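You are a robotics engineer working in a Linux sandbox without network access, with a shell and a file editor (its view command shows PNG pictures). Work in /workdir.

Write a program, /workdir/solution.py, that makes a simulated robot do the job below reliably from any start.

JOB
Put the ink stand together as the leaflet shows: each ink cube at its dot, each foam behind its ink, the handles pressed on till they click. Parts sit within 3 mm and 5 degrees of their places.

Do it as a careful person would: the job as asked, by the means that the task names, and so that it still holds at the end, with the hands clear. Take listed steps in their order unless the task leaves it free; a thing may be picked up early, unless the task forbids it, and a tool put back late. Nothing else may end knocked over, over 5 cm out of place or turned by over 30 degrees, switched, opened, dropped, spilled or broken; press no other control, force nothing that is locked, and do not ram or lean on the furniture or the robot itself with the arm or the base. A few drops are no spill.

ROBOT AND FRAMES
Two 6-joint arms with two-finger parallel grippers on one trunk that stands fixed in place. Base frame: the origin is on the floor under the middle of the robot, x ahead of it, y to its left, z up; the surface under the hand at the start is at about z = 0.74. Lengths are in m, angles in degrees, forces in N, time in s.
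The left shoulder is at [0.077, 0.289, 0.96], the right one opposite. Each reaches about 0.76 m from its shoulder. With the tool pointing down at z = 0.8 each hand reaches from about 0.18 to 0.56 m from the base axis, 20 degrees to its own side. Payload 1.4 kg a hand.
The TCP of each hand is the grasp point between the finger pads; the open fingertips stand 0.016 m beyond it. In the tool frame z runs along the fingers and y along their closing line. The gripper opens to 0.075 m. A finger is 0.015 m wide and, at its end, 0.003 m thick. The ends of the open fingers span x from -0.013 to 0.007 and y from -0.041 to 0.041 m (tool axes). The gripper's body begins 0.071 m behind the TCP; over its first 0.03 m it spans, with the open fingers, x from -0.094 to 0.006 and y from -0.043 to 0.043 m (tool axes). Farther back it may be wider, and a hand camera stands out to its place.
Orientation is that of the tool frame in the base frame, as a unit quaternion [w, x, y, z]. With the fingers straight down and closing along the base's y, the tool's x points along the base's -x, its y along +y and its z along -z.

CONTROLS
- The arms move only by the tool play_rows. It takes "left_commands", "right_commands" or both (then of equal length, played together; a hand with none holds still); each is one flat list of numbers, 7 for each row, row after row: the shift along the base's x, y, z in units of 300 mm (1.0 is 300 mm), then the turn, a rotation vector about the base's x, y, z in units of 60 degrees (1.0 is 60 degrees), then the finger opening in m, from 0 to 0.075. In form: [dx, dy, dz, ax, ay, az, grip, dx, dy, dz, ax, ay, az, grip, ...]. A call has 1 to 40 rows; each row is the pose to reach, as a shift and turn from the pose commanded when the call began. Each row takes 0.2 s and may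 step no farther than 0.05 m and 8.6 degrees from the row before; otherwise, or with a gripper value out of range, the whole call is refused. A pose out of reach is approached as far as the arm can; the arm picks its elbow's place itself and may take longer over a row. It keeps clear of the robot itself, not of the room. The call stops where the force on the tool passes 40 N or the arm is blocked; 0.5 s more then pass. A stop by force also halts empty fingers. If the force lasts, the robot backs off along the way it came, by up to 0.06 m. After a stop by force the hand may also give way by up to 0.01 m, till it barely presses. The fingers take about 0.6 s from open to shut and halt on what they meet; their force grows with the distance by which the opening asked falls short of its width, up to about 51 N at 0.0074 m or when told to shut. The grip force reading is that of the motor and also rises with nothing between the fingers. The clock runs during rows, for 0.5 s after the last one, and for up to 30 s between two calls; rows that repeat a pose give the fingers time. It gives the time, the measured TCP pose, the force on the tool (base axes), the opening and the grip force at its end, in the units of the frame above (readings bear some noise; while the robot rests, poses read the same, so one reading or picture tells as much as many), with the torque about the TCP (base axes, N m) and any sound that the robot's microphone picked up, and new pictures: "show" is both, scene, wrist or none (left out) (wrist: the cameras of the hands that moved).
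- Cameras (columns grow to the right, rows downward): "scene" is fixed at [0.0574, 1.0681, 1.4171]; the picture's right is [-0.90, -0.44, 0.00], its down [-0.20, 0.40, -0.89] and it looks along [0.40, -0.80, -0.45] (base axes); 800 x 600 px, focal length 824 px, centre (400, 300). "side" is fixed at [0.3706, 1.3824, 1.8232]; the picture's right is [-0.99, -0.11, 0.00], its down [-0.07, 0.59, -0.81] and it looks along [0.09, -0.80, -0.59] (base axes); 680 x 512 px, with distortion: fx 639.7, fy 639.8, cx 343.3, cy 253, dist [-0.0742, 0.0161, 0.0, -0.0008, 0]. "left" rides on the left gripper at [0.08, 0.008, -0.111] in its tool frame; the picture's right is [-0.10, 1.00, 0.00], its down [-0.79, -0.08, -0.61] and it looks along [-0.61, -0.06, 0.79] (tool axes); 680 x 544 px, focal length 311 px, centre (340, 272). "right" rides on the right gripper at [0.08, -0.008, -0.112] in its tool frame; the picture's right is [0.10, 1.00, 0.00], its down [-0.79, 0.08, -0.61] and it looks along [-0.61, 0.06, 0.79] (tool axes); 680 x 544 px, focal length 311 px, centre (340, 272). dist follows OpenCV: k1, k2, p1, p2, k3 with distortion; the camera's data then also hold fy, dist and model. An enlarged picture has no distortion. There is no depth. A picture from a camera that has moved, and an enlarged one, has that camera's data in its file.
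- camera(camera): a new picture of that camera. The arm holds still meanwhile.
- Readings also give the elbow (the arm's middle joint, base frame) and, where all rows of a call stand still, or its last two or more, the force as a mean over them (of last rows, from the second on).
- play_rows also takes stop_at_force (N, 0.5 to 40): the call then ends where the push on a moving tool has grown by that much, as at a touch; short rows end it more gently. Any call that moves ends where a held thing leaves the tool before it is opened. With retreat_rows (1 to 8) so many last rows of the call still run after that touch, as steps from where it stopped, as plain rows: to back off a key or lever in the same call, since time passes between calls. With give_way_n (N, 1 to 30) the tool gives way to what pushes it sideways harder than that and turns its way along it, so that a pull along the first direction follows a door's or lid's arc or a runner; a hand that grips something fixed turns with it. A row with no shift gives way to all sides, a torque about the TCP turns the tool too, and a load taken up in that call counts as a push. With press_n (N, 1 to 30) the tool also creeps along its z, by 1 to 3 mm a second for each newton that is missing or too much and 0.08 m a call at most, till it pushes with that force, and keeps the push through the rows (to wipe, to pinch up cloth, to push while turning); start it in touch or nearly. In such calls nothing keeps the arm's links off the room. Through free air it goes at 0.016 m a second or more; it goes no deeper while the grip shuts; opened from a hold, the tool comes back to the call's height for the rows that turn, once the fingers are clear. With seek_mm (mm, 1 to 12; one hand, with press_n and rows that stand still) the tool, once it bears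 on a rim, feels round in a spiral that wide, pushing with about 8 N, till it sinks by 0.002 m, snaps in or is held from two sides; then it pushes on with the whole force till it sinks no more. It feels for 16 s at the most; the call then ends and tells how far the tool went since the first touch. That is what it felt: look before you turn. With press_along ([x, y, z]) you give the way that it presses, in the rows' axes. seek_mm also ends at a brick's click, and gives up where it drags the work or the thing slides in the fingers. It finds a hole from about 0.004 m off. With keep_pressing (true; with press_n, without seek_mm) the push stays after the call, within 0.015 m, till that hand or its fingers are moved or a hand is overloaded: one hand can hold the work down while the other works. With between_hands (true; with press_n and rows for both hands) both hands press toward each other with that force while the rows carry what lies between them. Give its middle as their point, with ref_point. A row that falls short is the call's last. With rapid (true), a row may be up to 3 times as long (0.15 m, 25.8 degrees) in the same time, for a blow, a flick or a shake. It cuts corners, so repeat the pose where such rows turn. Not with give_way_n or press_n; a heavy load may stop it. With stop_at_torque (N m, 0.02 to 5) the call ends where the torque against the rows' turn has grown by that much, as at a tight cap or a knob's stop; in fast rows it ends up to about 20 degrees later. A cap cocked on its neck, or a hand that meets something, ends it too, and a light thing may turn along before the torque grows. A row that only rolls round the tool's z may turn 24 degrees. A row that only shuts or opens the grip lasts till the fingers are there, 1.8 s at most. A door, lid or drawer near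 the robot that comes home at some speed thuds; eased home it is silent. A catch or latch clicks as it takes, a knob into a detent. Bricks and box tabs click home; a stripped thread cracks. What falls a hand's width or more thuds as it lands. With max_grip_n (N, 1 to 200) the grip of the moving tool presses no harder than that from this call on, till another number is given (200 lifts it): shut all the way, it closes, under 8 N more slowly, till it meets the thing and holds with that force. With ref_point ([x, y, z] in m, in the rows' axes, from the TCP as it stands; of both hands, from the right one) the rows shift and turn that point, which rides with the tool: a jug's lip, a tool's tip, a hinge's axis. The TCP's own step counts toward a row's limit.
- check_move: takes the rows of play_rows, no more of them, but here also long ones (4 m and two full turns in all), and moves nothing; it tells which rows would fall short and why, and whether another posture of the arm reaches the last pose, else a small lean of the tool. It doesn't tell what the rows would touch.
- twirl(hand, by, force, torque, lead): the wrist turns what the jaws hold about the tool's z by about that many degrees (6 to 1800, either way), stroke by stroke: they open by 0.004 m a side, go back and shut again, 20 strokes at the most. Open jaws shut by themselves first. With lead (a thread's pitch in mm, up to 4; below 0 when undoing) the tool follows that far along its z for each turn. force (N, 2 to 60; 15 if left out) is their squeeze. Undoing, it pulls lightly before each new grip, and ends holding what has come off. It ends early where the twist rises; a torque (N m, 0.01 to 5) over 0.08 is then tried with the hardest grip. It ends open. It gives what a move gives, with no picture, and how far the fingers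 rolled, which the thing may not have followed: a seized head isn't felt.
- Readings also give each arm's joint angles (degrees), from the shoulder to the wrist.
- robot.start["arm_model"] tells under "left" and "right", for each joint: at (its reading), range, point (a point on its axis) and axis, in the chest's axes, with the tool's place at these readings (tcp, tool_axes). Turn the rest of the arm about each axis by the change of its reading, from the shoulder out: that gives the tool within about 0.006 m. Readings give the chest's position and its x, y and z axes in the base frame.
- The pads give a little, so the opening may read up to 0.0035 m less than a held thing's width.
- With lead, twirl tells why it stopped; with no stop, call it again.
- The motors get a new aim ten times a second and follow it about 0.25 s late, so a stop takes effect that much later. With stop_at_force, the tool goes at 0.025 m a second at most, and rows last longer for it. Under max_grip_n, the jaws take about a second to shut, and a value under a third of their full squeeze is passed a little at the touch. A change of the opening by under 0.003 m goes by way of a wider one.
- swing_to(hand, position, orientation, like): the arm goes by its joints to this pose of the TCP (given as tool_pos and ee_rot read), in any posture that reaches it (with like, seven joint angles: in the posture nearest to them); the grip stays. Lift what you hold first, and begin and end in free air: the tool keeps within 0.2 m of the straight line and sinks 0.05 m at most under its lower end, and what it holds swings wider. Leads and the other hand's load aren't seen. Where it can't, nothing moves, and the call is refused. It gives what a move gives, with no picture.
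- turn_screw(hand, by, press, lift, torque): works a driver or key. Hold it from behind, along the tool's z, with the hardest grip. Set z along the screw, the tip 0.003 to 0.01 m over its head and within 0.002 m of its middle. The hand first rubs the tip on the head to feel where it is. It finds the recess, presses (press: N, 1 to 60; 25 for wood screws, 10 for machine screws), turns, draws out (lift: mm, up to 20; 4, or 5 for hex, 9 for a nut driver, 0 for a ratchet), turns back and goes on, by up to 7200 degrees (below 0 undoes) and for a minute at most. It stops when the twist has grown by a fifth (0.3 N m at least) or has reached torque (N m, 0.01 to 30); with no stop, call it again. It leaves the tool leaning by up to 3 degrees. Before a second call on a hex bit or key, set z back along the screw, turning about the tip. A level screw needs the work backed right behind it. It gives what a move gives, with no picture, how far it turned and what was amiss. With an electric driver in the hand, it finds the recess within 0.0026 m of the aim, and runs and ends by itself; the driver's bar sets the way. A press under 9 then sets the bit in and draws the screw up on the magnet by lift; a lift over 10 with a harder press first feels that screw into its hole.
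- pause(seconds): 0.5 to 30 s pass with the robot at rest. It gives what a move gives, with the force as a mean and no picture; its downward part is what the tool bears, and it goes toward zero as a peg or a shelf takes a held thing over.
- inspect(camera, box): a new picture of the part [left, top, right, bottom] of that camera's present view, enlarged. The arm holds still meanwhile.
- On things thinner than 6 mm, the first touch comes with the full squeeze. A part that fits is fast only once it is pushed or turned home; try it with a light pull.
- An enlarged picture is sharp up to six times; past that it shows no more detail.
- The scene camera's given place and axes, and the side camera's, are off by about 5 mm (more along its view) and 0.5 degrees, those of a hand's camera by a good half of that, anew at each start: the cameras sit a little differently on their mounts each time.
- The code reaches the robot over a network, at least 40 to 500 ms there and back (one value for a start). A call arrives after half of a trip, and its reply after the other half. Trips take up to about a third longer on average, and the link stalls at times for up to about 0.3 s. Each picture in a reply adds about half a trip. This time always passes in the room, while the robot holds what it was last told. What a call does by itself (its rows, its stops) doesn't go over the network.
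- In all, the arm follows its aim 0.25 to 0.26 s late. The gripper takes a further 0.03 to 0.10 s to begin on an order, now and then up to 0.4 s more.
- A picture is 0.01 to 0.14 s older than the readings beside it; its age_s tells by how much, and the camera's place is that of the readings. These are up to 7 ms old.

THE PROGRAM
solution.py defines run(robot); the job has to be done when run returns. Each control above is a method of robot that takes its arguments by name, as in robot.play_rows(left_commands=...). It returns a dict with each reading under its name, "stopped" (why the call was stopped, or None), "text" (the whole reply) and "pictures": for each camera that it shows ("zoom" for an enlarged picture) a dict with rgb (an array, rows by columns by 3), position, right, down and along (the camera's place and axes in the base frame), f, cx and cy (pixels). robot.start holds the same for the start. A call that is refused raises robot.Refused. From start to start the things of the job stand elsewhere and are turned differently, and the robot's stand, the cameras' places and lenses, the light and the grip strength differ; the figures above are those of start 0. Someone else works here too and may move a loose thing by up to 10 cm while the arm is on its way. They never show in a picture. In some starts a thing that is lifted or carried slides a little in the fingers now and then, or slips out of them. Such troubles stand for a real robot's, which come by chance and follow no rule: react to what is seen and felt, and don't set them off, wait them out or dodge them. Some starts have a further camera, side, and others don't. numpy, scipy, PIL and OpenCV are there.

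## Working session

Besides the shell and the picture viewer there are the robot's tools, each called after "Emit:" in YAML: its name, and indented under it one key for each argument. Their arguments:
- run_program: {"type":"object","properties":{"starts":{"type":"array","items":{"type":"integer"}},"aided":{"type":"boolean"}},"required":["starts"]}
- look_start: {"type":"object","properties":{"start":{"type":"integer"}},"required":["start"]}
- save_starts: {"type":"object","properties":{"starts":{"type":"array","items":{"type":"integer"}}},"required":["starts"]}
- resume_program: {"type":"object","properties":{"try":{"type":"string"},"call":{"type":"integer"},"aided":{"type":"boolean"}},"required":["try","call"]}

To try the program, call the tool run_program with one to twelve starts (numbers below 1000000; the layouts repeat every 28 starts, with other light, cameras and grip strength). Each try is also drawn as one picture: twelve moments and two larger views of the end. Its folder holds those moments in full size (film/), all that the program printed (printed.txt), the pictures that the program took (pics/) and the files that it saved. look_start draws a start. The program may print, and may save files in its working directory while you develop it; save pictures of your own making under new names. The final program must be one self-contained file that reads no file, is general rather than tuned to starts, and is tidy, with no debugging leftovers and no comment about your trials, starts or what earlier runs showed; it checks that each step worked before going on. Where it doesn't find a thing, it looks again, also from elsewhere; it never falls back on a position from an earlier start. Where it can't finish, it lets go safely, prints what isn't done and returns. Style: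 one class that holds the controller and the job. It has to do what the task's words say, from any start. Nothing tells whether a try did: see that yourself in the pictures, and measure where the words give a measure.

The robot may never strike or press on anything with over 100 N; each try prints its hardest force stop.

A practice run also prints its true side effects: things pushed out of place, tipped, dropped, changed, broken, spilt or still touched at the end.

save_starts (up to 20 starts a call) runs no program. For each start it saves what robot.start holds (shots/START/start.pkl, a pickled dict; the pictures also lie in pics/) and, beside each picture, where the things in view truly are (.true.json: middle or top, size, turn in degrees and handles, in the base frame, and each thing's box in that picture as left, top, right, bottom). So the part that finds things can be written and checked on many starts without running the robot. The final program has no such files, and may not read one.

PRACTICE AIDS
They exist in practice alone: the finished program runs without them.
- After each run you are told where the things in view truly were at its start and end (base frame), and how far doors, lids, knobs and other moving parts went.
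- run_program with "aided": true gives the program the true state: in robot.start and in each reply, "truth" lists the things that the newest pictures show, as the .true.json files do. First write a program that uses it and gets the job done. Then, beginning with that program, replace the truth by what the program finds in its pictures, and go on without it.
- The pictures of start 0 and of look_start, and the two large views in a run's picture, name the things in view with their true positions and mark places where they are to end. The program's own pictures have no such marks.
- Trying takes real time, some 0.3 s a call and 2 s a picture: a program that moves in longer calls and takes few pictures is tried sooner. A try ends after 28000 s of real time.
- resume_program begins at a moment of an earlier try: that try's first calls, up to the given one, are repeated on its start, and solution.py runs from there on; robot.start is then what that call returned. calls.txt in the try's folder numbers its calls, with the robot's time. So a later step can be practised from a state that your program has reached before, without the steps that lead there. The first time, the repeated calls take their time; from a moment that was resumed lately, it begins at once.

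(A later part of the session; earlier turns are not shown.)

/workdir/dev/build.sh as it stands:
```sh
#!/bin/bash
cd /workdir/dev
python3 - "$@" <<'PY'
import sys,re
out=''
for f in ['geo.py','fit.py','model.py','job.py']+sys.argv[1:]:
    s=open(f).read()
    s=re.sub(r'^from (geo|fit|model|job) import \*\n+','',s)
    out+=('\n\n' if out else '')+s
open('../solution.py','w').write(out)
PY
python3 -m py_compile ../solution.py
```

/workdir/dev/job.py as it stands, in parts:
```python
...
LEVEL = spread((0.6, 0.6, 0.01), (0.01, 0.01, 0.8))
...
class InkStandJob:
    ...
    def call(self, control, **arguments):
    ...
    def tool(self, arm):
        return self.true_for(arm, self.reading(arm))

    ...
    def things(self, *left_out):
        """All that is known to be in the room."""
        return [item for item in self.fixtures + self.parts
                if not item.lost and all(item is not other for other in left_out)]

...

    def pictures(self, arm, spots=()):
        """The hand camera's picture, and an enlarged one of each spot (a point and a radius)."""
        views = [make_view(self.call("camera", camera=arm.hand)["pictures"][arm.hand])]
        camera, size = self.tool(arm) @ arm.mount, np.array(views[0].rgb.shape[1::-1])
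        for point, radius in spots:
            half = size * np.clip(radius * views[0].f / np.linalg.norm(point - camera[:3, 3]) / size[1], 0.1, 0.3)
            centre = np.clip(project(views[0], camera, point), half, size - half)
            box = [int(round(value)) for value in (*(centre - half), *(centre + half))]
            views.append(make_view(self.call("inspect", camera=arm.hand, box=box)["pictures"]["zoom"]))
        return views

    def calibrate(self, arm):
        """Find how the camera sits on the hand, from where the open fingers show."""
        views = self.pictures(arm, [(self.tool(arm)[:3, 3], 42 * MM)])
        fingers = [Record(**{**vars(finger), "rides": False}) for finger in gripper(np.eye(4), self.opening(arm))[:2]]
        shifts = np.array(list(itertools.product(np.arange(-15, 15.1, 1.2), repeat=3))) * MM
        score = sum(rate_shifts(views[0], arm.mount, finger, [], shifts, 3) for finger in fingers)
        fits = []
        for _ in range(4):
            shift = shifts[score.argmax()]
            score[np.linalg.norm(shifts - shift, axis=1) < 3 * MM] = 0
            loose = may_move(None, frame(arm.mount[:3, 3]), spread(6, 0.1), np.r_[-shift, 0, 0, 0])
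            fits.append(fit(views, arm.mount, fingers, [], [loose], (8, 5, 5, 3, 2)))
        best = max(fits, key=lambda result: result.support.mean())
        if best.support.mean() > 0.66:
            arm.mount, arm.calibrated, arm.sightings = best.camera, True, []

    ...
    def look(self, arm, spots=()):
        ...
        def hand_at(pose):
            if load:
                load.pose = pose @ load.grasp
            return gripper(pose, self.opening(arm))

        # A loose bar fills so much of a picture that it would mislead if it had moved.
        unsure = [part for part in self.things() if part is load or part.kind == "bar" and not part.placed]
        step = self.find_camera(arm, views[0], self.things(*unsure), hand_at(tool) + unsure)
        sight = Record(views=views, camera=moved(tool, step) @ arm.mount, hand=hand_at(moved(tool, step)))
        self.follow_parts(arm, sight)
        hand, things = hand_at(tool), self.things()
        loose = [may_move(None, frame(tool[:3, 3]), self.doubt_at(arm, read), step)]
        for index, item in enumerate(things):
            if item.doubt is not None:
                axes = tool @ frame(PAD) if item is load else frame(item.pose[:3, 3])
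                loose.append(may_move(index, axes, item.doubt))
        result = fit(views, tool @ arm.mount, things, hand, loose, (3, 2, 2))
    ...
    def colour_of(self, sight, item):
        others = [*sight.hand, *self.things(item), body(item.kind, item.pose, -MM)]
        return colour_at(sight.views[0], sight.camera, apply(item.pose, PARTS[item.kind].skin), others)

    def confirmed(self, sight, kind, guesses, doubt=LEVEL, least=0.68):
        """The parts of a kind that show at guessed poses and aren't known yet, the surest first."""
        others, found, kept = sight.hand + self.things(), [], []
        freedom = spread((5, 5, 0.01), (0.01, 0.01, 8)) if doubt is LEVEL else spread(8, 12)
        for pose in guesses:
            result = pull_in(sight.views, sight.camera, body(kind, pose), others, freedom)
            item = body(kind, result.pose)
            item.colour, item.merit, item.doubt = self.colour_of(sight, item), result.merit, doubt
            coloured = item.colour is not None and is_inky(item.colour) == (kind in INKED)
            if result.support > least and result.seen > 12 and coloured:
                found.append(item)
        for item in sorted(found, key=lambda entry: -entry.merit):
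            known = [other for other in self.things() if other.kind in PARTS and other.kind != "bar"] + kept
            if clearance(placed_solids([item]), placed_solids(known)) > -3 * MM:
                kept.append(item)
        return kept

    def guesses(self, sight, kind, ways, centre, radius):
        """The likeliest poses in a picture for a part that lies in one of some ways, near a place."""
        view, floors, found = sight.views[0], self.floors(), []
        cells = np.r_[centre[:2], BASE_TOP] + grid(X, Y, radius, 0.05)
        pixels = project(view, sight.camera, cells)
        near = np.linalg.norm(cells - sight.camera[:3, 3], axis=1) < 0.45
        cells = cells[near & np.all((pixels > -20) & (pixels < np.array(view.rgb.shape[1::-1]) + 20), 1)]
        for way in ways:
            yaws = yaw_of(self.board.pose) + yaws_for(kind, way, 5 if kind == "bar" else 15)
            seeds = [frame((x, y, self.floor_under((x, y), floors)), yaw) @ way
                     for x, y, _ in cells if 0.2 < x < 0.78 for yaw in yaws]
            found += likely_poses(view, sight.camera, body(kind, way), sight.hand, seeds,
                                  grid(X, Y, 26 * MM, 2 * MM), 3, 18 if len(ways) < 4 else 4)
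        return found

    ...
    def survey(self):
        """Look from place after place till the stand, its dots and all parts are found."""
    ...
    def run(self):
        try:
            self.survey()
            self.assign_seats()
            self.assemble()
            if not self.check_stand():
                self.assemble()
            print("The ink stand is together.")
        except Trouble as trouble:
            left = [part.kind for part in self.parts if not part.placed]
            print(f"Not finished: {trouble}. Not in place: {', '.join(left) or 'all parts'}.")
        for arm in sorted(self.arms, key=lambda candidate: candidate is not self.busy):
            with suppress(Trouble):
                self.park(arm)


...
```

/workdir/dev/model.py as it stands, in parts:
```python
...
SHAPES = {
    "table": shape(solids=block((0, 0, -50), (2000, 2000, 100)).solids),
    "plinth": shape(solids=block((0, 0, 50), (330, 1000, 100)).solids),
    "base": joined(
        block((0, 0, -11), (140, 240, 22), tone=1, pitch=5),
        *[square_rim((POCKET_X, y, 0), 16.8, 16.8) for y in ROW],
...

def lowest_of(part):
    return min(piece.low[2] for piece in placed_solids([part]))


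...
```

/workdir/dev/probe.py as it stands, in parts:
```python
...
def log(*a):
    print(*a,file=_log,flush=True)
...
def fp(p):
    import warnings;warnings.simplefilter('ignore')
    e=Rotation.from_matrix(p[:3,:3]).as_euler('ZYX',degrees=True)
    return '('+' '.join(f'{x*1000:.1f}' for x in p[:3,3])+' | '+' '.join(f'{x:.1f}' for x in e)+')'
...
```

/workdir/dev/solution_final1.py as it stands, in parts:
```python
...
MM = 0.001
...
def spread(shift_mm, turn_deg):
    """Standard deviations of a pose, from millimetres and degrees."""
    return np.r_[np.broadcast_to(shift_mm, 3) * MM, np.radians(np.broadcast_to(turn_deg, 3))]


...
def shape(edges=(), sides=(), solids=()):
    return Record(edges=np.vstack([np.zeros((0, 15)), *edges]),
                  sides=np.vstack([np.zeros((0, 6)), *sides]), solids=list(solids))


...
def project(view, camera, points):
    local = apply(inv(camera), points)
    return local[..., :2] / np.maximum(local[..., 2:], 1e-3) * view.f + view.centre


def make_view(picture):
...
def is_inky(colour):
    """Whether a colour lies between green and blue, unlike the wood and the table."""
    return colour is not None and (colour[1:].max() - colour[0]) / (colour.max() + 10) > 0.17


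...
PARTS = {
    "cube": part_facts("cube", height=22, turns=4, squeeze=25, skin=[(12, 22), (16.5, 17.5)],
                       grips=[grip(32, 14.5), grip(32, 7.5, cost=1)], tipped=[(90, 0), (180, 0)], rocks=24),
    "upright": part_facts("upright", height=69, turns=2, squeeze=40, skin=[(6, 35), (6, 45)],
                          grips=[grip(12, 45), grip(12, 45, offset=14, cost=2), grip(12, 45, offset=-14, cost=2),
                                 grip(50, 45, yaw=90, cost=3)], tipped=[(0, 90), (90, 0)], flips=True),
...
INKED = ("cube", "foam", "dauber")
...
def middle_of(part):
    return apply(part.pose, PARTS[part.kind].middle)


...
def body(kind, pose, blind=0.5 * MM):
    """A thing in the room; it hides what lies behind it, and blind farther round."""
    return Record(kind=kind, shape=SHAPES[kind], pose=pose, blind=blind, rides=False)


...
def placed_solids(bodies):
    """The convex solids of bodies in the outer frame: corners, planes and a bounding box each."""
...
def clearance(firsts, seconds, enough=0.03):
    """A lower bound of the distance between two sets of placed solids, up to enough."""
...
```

```bash
cd /workdir/dev; cp job.py job_v7.py; python3 - <<'E'
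s=open('job.py').read()
old=s[s.index('    def pictures(self, arm, spots=()):'):s.index('    def calibrate(self, arm):')]
new='''    def enlarged(self, arm, view, camera, point, radius):
        """An enlarged picture of a spot in the present view of a hand's camera."""
        size = np.array(view.rgb.shape[1::-1])
        half = size * np.clip(radius * view.f / np.linalg.norm(point - camera[:3, 3]) / size[1], 0.1, 0.3)
        centre = np.clip(project(view, camera, point), half, size - half)
        box = [int(round(value)) for value in (*(centre - half), *(centre + half))]
        return make_view(self.call("inspect", camera=arm.hand, box=box)["pictures"]["zoom"])

    def pictures(self, arm, spots=()):
        """The hand camera's picture, and an enlarged one of each spot (a point and a radius)."""
        view = make_view(self.call("camera", camera=arm.hand)["pictures"][arm.hand])
        return [view] + [self.enlarged(arm, view, self.tool(arm) @ arm.mount, *spot) for spot in spots]

'''
s=s.replace(old,new)
s=s.replace("sight = Record(views=views, camera=","sight = Record(arm=arm, views=views, camera=")
old=s[s.index('    def confirmed(self'):s.index('    def guesses(self')]
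new='''    def confirmed(self, sight, kind, guesses, doubt=LEVEL, least=0.68):
        """The parts of a kind that show at guessed poses and aren't known yet, the surest first.

        What shows only faintly is judged by an enlarged picture.
        """
        others, kept, faint = sight.hand + self.things(), [], []
        known = [other for other in self.things() if other.kind in PARTS and other.kind != "bar"]
        freedom = spread((5, 5, 0.01), (0.01, 0.01, 8)) if doubt is LEVEL else spread(8, 12)

        def fitted(views, pose):
            result = pull_in(views, sight.camera, body(kind, pose), others, freedom)
            item = Record(**{**vars(body(kind, result.pose)), **vars(result)}, doubt=doubt)
            item.colour = self.colour_of(sight, item)
            return item

        def plausible(item, rivals):
            return (item.colour is not None and is_inky(item.colour) == (kind in INKED)
                    and clearance(placed_solids([item]), placed_solids(known + rivals)) > -3 * MM)

        for item in sorted((fitted(sight.views, pose) for pose in guesses), key=lambda entry: -entry.merit):
            clear = item.support > least and item.seen > 12
            if not clear and item.merit > 1 and len(faint) < 5 and plausible(item, kept + faint):
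                faint.append(item)
                item = fitted([self.enlarged(sight.arm, sight.views[0], sight.camera, middle_of(item), 45 * MM)],
                              item.pose)
                clear = item.support > least and item.seen > 30
            if clear and plausible(item, kept):
                kept.append(item)
        return kept

'''
s=s.replace(old,new)
open('job.py','w').write(s)
E
cat > x11.py <<'E'
_pull=pull_in
def pull_in(views,camera,item,others,dev):
    r=_pull(views,camera,item,others,dev)
    if views[0].f>400 or r.merit>1: log('   ZOOM' if views[0].f>400 else '   plain',item.kind,fp(r.pose),f'{r.support:.2f}/{r.seen:.0f}')
    return r
class Surveyor(Probe):
    def run(s):
        try: s.survey();ok='ok'
        except Trouble as t: ok=str(t)
        print(ok,'looks',s.n,' '.join(f'{p.kind[:3]}{p.merit:.0f}' for p in s.parts))
def run(robot):
    Surveyor(robot).run()
E
./build.sh probe.py x11.py
```

```text
(no output)
```

Emit:
run_program:
  starts: [58]
  aided: true

```text
start 58: the program ran to its end; ended at 28 s after 12 calls; force stops 0; side effects: none; picture: runs/035_start58/film.png
truly, at the start (base frame, m): beech upright middle [0.49, 0.245, 0.785], turned -90.0 degrees; beech upright middle [0.49, 0.325, 0.785], turned -90.0 degrees; well bar middle [0.605, 0.277, 0.765], turned -90.0 degrees; mint green ink cube middle [0.47, -0.198, 0.76], turned -90.0 degrees; mint green blending foam middle [0.535, -0.266, 0.756], turned -90.0 degrees; teal ink cube middle [0.47, -0.266, 0.76], turned -90.0 degrees; teal blending foam middle [0.535, -0.13, 0.756], turned -90.0 degrees; blue ink cube middle [0.47, -0.13, 0.76], turned -90.0 degrees; blue blending foam middle [0.535, -0.198, 0.756], turned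 -90.0 degrees; beech handle middle [0.611, -0.145, 0.78], turned 79.0 degrees; beech handle middle [0.6, -0.198, 0.78], turned -90.0 degrees; beech handle middle [0.592, -0.251, 0.78], turned -1.0 degrees; ink stand base middle [0.492, 0.045, 0.76], turned -90.0 degrees; ink project board middle [0.565, 0.045, 0.751], turned -90.0 degrees
truly, at the end (base frame, m): beech upright middle [0.49, 0.245, 0.785], turned -90.0 degrees; beech upright middle [0.49, 0.325, 0.785], turned -90.0 degrees; well bar middle [0.605, 0.277, 0.765], turned -90.0 degrees; mint green ink cube middle [0.47, -0.198, 0.76], turned -90.0 degrees; mint green blending foam middle [0.535, -0.266, 0.756], turned -90.0 degrees; teal ink cube middle [0.47, -0.266, 0.76], turned -90.0 degrees; teal blending foam middle [0.535, -0.13, 0.756], turned -90.0 degrees; blue ink cube middle [0.47, -0.13, 0.76], turned -90.0 degrees; blue blending foam middle [0.535, -0.198, 0.756], turned -90.0 degrees; beech handle middle [0.611, -0.145, 0.78], turned 79.0 degrees; beech handle middle [0.6, -0.198, 0.78], turned -90.0 degrees; beech handle middle [0.592, -0.251, 0.78], turned -1.0 degrees; ink stand base middle [0.492, 0.045, 0.76], turned -90.0 degrees; ink project board middle [0.565, 0.045, 0.751], turned -90.0 degrees; ink stand leaflet middle [0.855, 0.152, 0.873], turned -88.0 degrees; teal tea towel middle [0.507, 0.557, 0.749], its own corners [[0.405, 0.679, 0.741], [0.416, 0.435, 0.741], [0.596, 0.432, 0.742], [0.607, 0.677, 0.741]], 53% lying open
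ok looks 2 bar33 cub32 cub24 cub23 foa7 foa6 foa6 han7 han7 han59 upr20 upr13
```

```bash
cd /workdir/runs; grep -E "ZOOM|plain handle|^look" 035_start58/log.txt | cut -c1-120 | head -50
```

```text
look1 #6 r cpu=2.2 surprise [18.0 -13.7 0.8 | -1.8 -1.4 1.0] boa1.00/73 bas0.96/278 sto0.28/37
   plain handle (616.5 -214.1 749.0 | -0.2 0.0 0.0) 0.62/27
   plain handle (627.7 -161.1 749.0 | -0.2 0.0 0.0) 0.71/27
   plain handle (608.5 -267.1 749.0 | -0.2 0.0 0.0) 0.71/28
   plain handle (628.4 -161.2 749.0 | -0.2 0.0 0.0) 0.69/27
   ZOOM handle (616.8 -214.3 749.0 | -0.2 -0.0 0.0) 0.94/119
look2 #12 l cpu=3.0 surprise [18.3 -16.6 2.0 | -2.0 -1.6 -1.1] boa1.00/73 bas0.94/249 sto0.69/138 bar0.89/182 cub1.00/16
```

Emit:
save_starts:
  starts: [58,200,201,202,203,204,205,206,207,208,209,210,211,212,213,214,215,216,217,218]

```text
shots/58: start.pkl, pics/000_scene.true.json, pics/000_right.true.json, pics/000_left.true.json, pics/000_side.true.json
shots/200: start.pkl, pics/000_scene.true.json, pics/000_right.true.json, pics/000_left.true.json, pics/000_side.true.json
shots/201: start.pkl, pics/000_scene.true.json, pics/000_right.true.json, pics/000_left.true.json, pics/000_side.true.json
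shots/202: start.pkl, pics/000_scene.true.json, pics/000_right.true.json, pics/000_left.true.json, pics/000_side.true.json
shots/203: start.pkl, pics/000_scene.true.json, pics/000_right.true.json, pics/000_left.true.json, pics/000_side.true.json
shots/204: start.pkl, pics/000_scene.true.json, pics/000_right.true.json, pics/000_left.true.json, pics/000_side.true.json
shots/205: start.pkl, pics/000_scene.true.json, pics/000_right.true.json, pics/000_left.true.json, pics/000_side.true.json
shots/206: start.pkl, pics/000_scene.true.json, pics/000_right.true.json, pics/000_left.true.json, pics/000_side.true.json
shots/207: start.pkl, pics/000_scene.true.json, pics/000_right.true.json, pics/000_left.true.json, pics/000_side.true.json
shots/208: start.pkl, pics/000_scene.true.json, pics/000_right.true.json, pics/000_left.true.json, pics/000_side.true.json
shots/209: start.pkl, pics/000_scene.true.json, pics/000_right.true.json, pics/000_left.true.json, pics/000_side.true.json
shots/210: start.pkl, pics/000_scene.true.json, pics/000_right.true.json, pics/000_left.true.json, pics/000_side.true.json
shots/211: start.pkl, pics/000_scene.true.json, pics/000_right.true.json, pics/000_left.true.json, pics/000_side.true.json
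shots/212: start.pkl, pics/000_scene.true.json, pics/000_right.true.json, pics/000_left.true.json, pics/000_side.true.json
shots/213: start.pkl, pics/000_scene.true.json, pics/000_right.true.json, pics/000_left.true.json, pics/000_side.true.json
shots/214: start.pkl, pics/000_scene.true.json, pics/000_right.true.json, pics/000_left.true.json, pics/000_side.true.json
shots/215: start.pkl, pics/000_scene.true.json, pics/000_right.true.json, pics/000_left.true.json, pics/000_side.true.json
shots/216: start.pkl, pics/000_scene.true.json, pics/000_right.true.json, pics/000_left.true.json, pics/000_side.true.json
shots/217: start.pkl, pics/000_scene.true.json, pics/000_right.true.json, pics/000_left.true.json, pics/000_side.true.json
shots/218: start.pkl, pics/000_scene.true.json, pics/000_right.true.json, pics/000_left.true.json, pics/000_side.true.json
```

```bash
cd /workdir/dev; cat > t51.py <<'E'
import sys,glob,os,cv2,numpy as np
def metric(f):
    im=cv2.imread(f).astype(np.float32);g=im.mean(2)
    d=g-cv2.GaussianBlur(g,(0,0),1.5);noise=1.48*np.median(np.abs(d))
    def grad(s):
        b=cv2.GaussianBlur(g,(0,0),s);return np.hypot(cv2.Sobel(b,5,1,0),cv2.Sobel(b,5,0,1))/8
    a,b=grad(0.6),grad(2.0);m=(b>=cv2.dilate(b,np.ones((1,5))))&(b>np.percentile(b,97))
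    r=np.median(cv2.dilate(a,np.ones((2,2)))[m]/b[m]);sig=np.sqrt(max((4-.36*r*r)/(r*r-1),0))
    return sig,noise,np.percentile(g,80),(im.max(2)>250).mean(),np.log(im[...,2].mean()/im[...,0].mean())
R={}
for d in glob.glob('/workdir/shots/*')+glob.glob('/workdir/runs/0[23]*'):
    n=int(os.path.basename(d).split('start')[-1])
    if n not in R and os.path.exists(d+'/pics/000_right.png'): R[n]=[metric(f'{d}/pics/000_{c}.png') for c in('right','left','scene')]
N=np.array(list(R));V=np.array(list(R.values()));np.set_printoptions(linewidth=200,suppress=True,precision=2)
print(len(N),'58:',V[N==58][0,0])
for c,cn in enumerate(('right','left','scene')):
  for k,(name,sg) in enumerate([('blur',1),('noise',1),('dark',-1),('sat',1),('warm',1)]):
    o=np.argsort(-sg*V[:,c,k])[:6];print(cn,name,'med %.2f'%np.median(V[:,c,k]),' '.join(f'{N[i]}:{V[i,c,k]:.2f}' for i in o))
  o=np.argsort(V[:,c,4])[:6];print(cn,'cold',' '.join(f'{N[i]}:{V[i,c,4]:.2f}' for i in o))
E
python3 t51.py
```

```text
118 58: [  0.88   1.02 136.33   0.     0.04]
right blur med 0.70 38:1.10 140:1.04 31:1.03 126:1.01 41:1.01 116:1.00
right noise med 1.15 217:2.50 35:2.49 143:2.45 117:2.42 27:2.39 52:2.35
right dark med 134.50 142:97.67 26:99.33 1:102.00 7:109.67 214:109.67 37:113.00
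right sat med 0.00 200:0.05 27:0.04 118:0.03 22:0.03 8:0.02 141:0.02
right warm med 0.11 102:0.34 22:0.28 2:0.27 51:0.25 118:0.23 10:0.22
right cold 126:-0.05 26:-0.04 21:-0.04 12:-0.03 134:-0.03 34:-0.03
left blur med 0.70 121:1.09 131:0.99 3:0.97 15:0.96 22:0.96 37:0.94
left noise med 1.47 2:2.49 114:2.46 133:2.43 118:2.41 136:2.41 126:2.37
left dark med 143.00 125:106.67 54:110.33 214:115.00 45:115.67 25:116.00 218:118.00
left sat med 0.00 36:0.09 42:0.03 52:0.01 8:0.01 50:0.01 51:0.01
left warm med 0.08 56:0.25 115:0.24 51:0.23 8:0.22 58:0.18 48:0.18
left cold 119:-0.13 47:-0.06 16:-0.06 209:-0.04 1:-0.04 21:-0.03
scene blur med 0.57 139:0.71 137:0.71 204:0.69 58:0.69 142:0.68 10:0.67
scene noise med 1.37 206:2.52 2:2.44 42:2.41 22:2.39 41:2.38 140:2.36
scene dark med 134.17 0:103.00 37:107.67 218:109.67 2:113.67 130:115.00 46:115.33
scene sat med 0.00 52:0.00 16:0.00 124:0.00 139:0.00 133:0.00 58:0.00
scene warm med 0.12 37:0.27 138:0.27 36:0.27 51:0.26 208:0.25 24:0.25
scene cold 209:-0.09 134:-0.01 47:0.00 137:0.01 216:0.01 206:0.01
```

```bash
cd /workdir/runs; python3 - <<'E'
import re,glob,numpy as np
C={};H={};M={}
for f in sorted(glob.glob('02[589]_start*/log.txt')+glob.glob('030_start*/log.txt')):
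    kind=None;nl=0;first=None
    for l in open(f):
        if l.startswith('spot'): kind=l.split()[1]
        if l.startswith('look'): nl+=1
        if l.startswith('ADVANCE') and first is None: first=nl;M.setdefault('surveylooks',[]).append(nl)
        if l.startswith('calib') and 'False' in l: print(f,l.strip())
        m=re.search(r'\) (-?\d+) \(array\(\[([^\]]*)\].*, (\d+)\)',l)
        if m:
            c=np.array([float(x) for x in m.group(2).split(',')]);h=int(m.group(3))
            k=kind+('' if kind not in('cube','foam') else 'mint' if h<155 else 'teal' if h<203 else 'blue')
            C.setdefault(k,[]).append(((c[1:].max()-c[0])/(c.max()+10),h,int(m.group(1))))
for k,v in C.items():
    v=np.array(v);print(k,len(v),'ink %.2f..%.2f'%(v[:,0].min(),v[:,0].max()),'hue',v[:,1].min(),v[:,1].max(),'merit',v[:,2].min(),np.median(v[:,2]))
print(M)
E
```

```text
bar 58 ink -0.32..-0.02 hue 22.0 51.0 merit 24.0 36.0
cubeblue 46 ink 0.58..0.70 hue 226.0 229.0 merit 14.0 26.0
cubeteal 46 ink 0.59..0.70 hue 171.0 184.0 merit 16.0 25.0
cubemint 49 ink 0.28..0.38 hue 111.0 138.0 merit 14.0 21.0
foammint 48 ink 0.26..0.37 hue 108.0 138.0 merit 6.0 7.0
foamteal 48 ink 0.61..0.68 hue 173.0 184.0 merit 5.0 6.0
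foamblue 46 ink 0.52..0.63 hue 226.0 230.0 merit 5.0 7.0
handle 138 ink -0.26..-0.10 hue 30.0 43.0 merit 5.0 8.0
upright 92 ink -0.31..-0.09 hue 30.0 45.0 merit 3.0 15.0
{'surveylooks': [2, 5, 2, 2, 3, 3, 3, 2, 2, 5, 8, 2, 3, 5, 2, 5, 3, 2, 5, 3, 2, 5, 2, 2, 3, 5, 2, 3, 2, 3, 2, 2, 5, 5, 3, 3, 4, 2, 3, 3, 5, 2, 2, 2, 4, 3]}
```

```bash
cd /workdir/dev; python3 - <<'E'
s=open('job.py').read()
old=s[s.index("                item = fitted([self.enlarged(sight.arm"):s.index("            if clear and plausible(item, kept):")]
new='''                closer = self.enlarged(sight.arm, sight.views[0], sight.camera, middle_of(item), 1.3 * radius_of(kind))
                item = fitted([closer], item.pose)
                clear = item.support > least and item.seen > 40
'''
s=s.replace(old,new)
s=s.replace('''            print(f"Not finished: {trouble}. Not in place: {', '.join(left) or 'all parts'}.")''',
'''            names = ", ".join(left) if len(left) < len(self.parts) else "all parts"
            print(f"Not finished: {trouble}. Not in place: {names}.")''')
open('job.py','w').write(s)
m=open('model.py').read()
m=m.replace('''def lowest_of(part):''','''def radius_of(kind):
    return max(np.linalg.norm(piece.points - PARTS[kind].middle, axis=1).max() for piece in SHAPES[kind].solids)


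def lowest_of(part):''')
open('model.py','w').write(m)
E
awk 'length>120' job.py model.py; cat x6.py; cat > x12.py <<'E'
_pull=pull_in
def pull_in(views,camera,item,others,dev):
    r=_pull(views,camera,item,others,dev)
    if views[0].f>400: log(' * ZOOM',item.kind,fp(r.pose),f'{r.support:.2f}/{r.seen:.0f}')
    return r
E
./build.sh probe.py x12.py
```

```text
class Dropper(Probe):
    armed=False;kinds=('handle',);share=0.7
    def insert(s,arm):
        p=arm.held
        if not hasattr(s,'rng'): s.rng=np.random.default_rng(int(abs(s.state['left_tool_pos'][0])*1e6)+s.calls)
        s.armed=p.kind in s.kinds and not getattr(p,'dropped',False) and s.rng.random()<s.share
        p.dropped=True
        return super().insert(arm)
    def play(s,arm,aims,**kw):
        if not s.armed: return super().play(arm,aims,**kw)
        s.armed=False;k=int(s.rng.integers(1,len(aims)));p=arm.held
        aims=(aims+[aims[-1]]*3)[:k+3]
        rows=[np.r_[gap(arm.aim,a)/ROW_UNITS,0 if i<k else min(.075,(p.width+14)*MM)] for i,a in enumerate(aims)]
        s.call('play_rows',**{f'{arm.hand}_commands':np.ravel(rows).tolist()},max_grip_n=200)
        arm.aim=s.reading(arm);log(' * DROP',p.kind,'row',k,fp(s.tool(arm)@p.grasp))
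        raise Trouble('dropped on purpose')
    def search_for(s,part):
        n=s.n;t=time.process_time()
        try: super().search_for(part)
        finally:
            log(' * search',part.kind,'LOST' if part.lost else 'found',f'looks {n+1}-{s.n} cpu={time.process_time()-t:.0f}','ASKEW' if part.doubt is ASKEW else '',fp(part.pose))
def run(robot):
    Dropper(robot).run()
```

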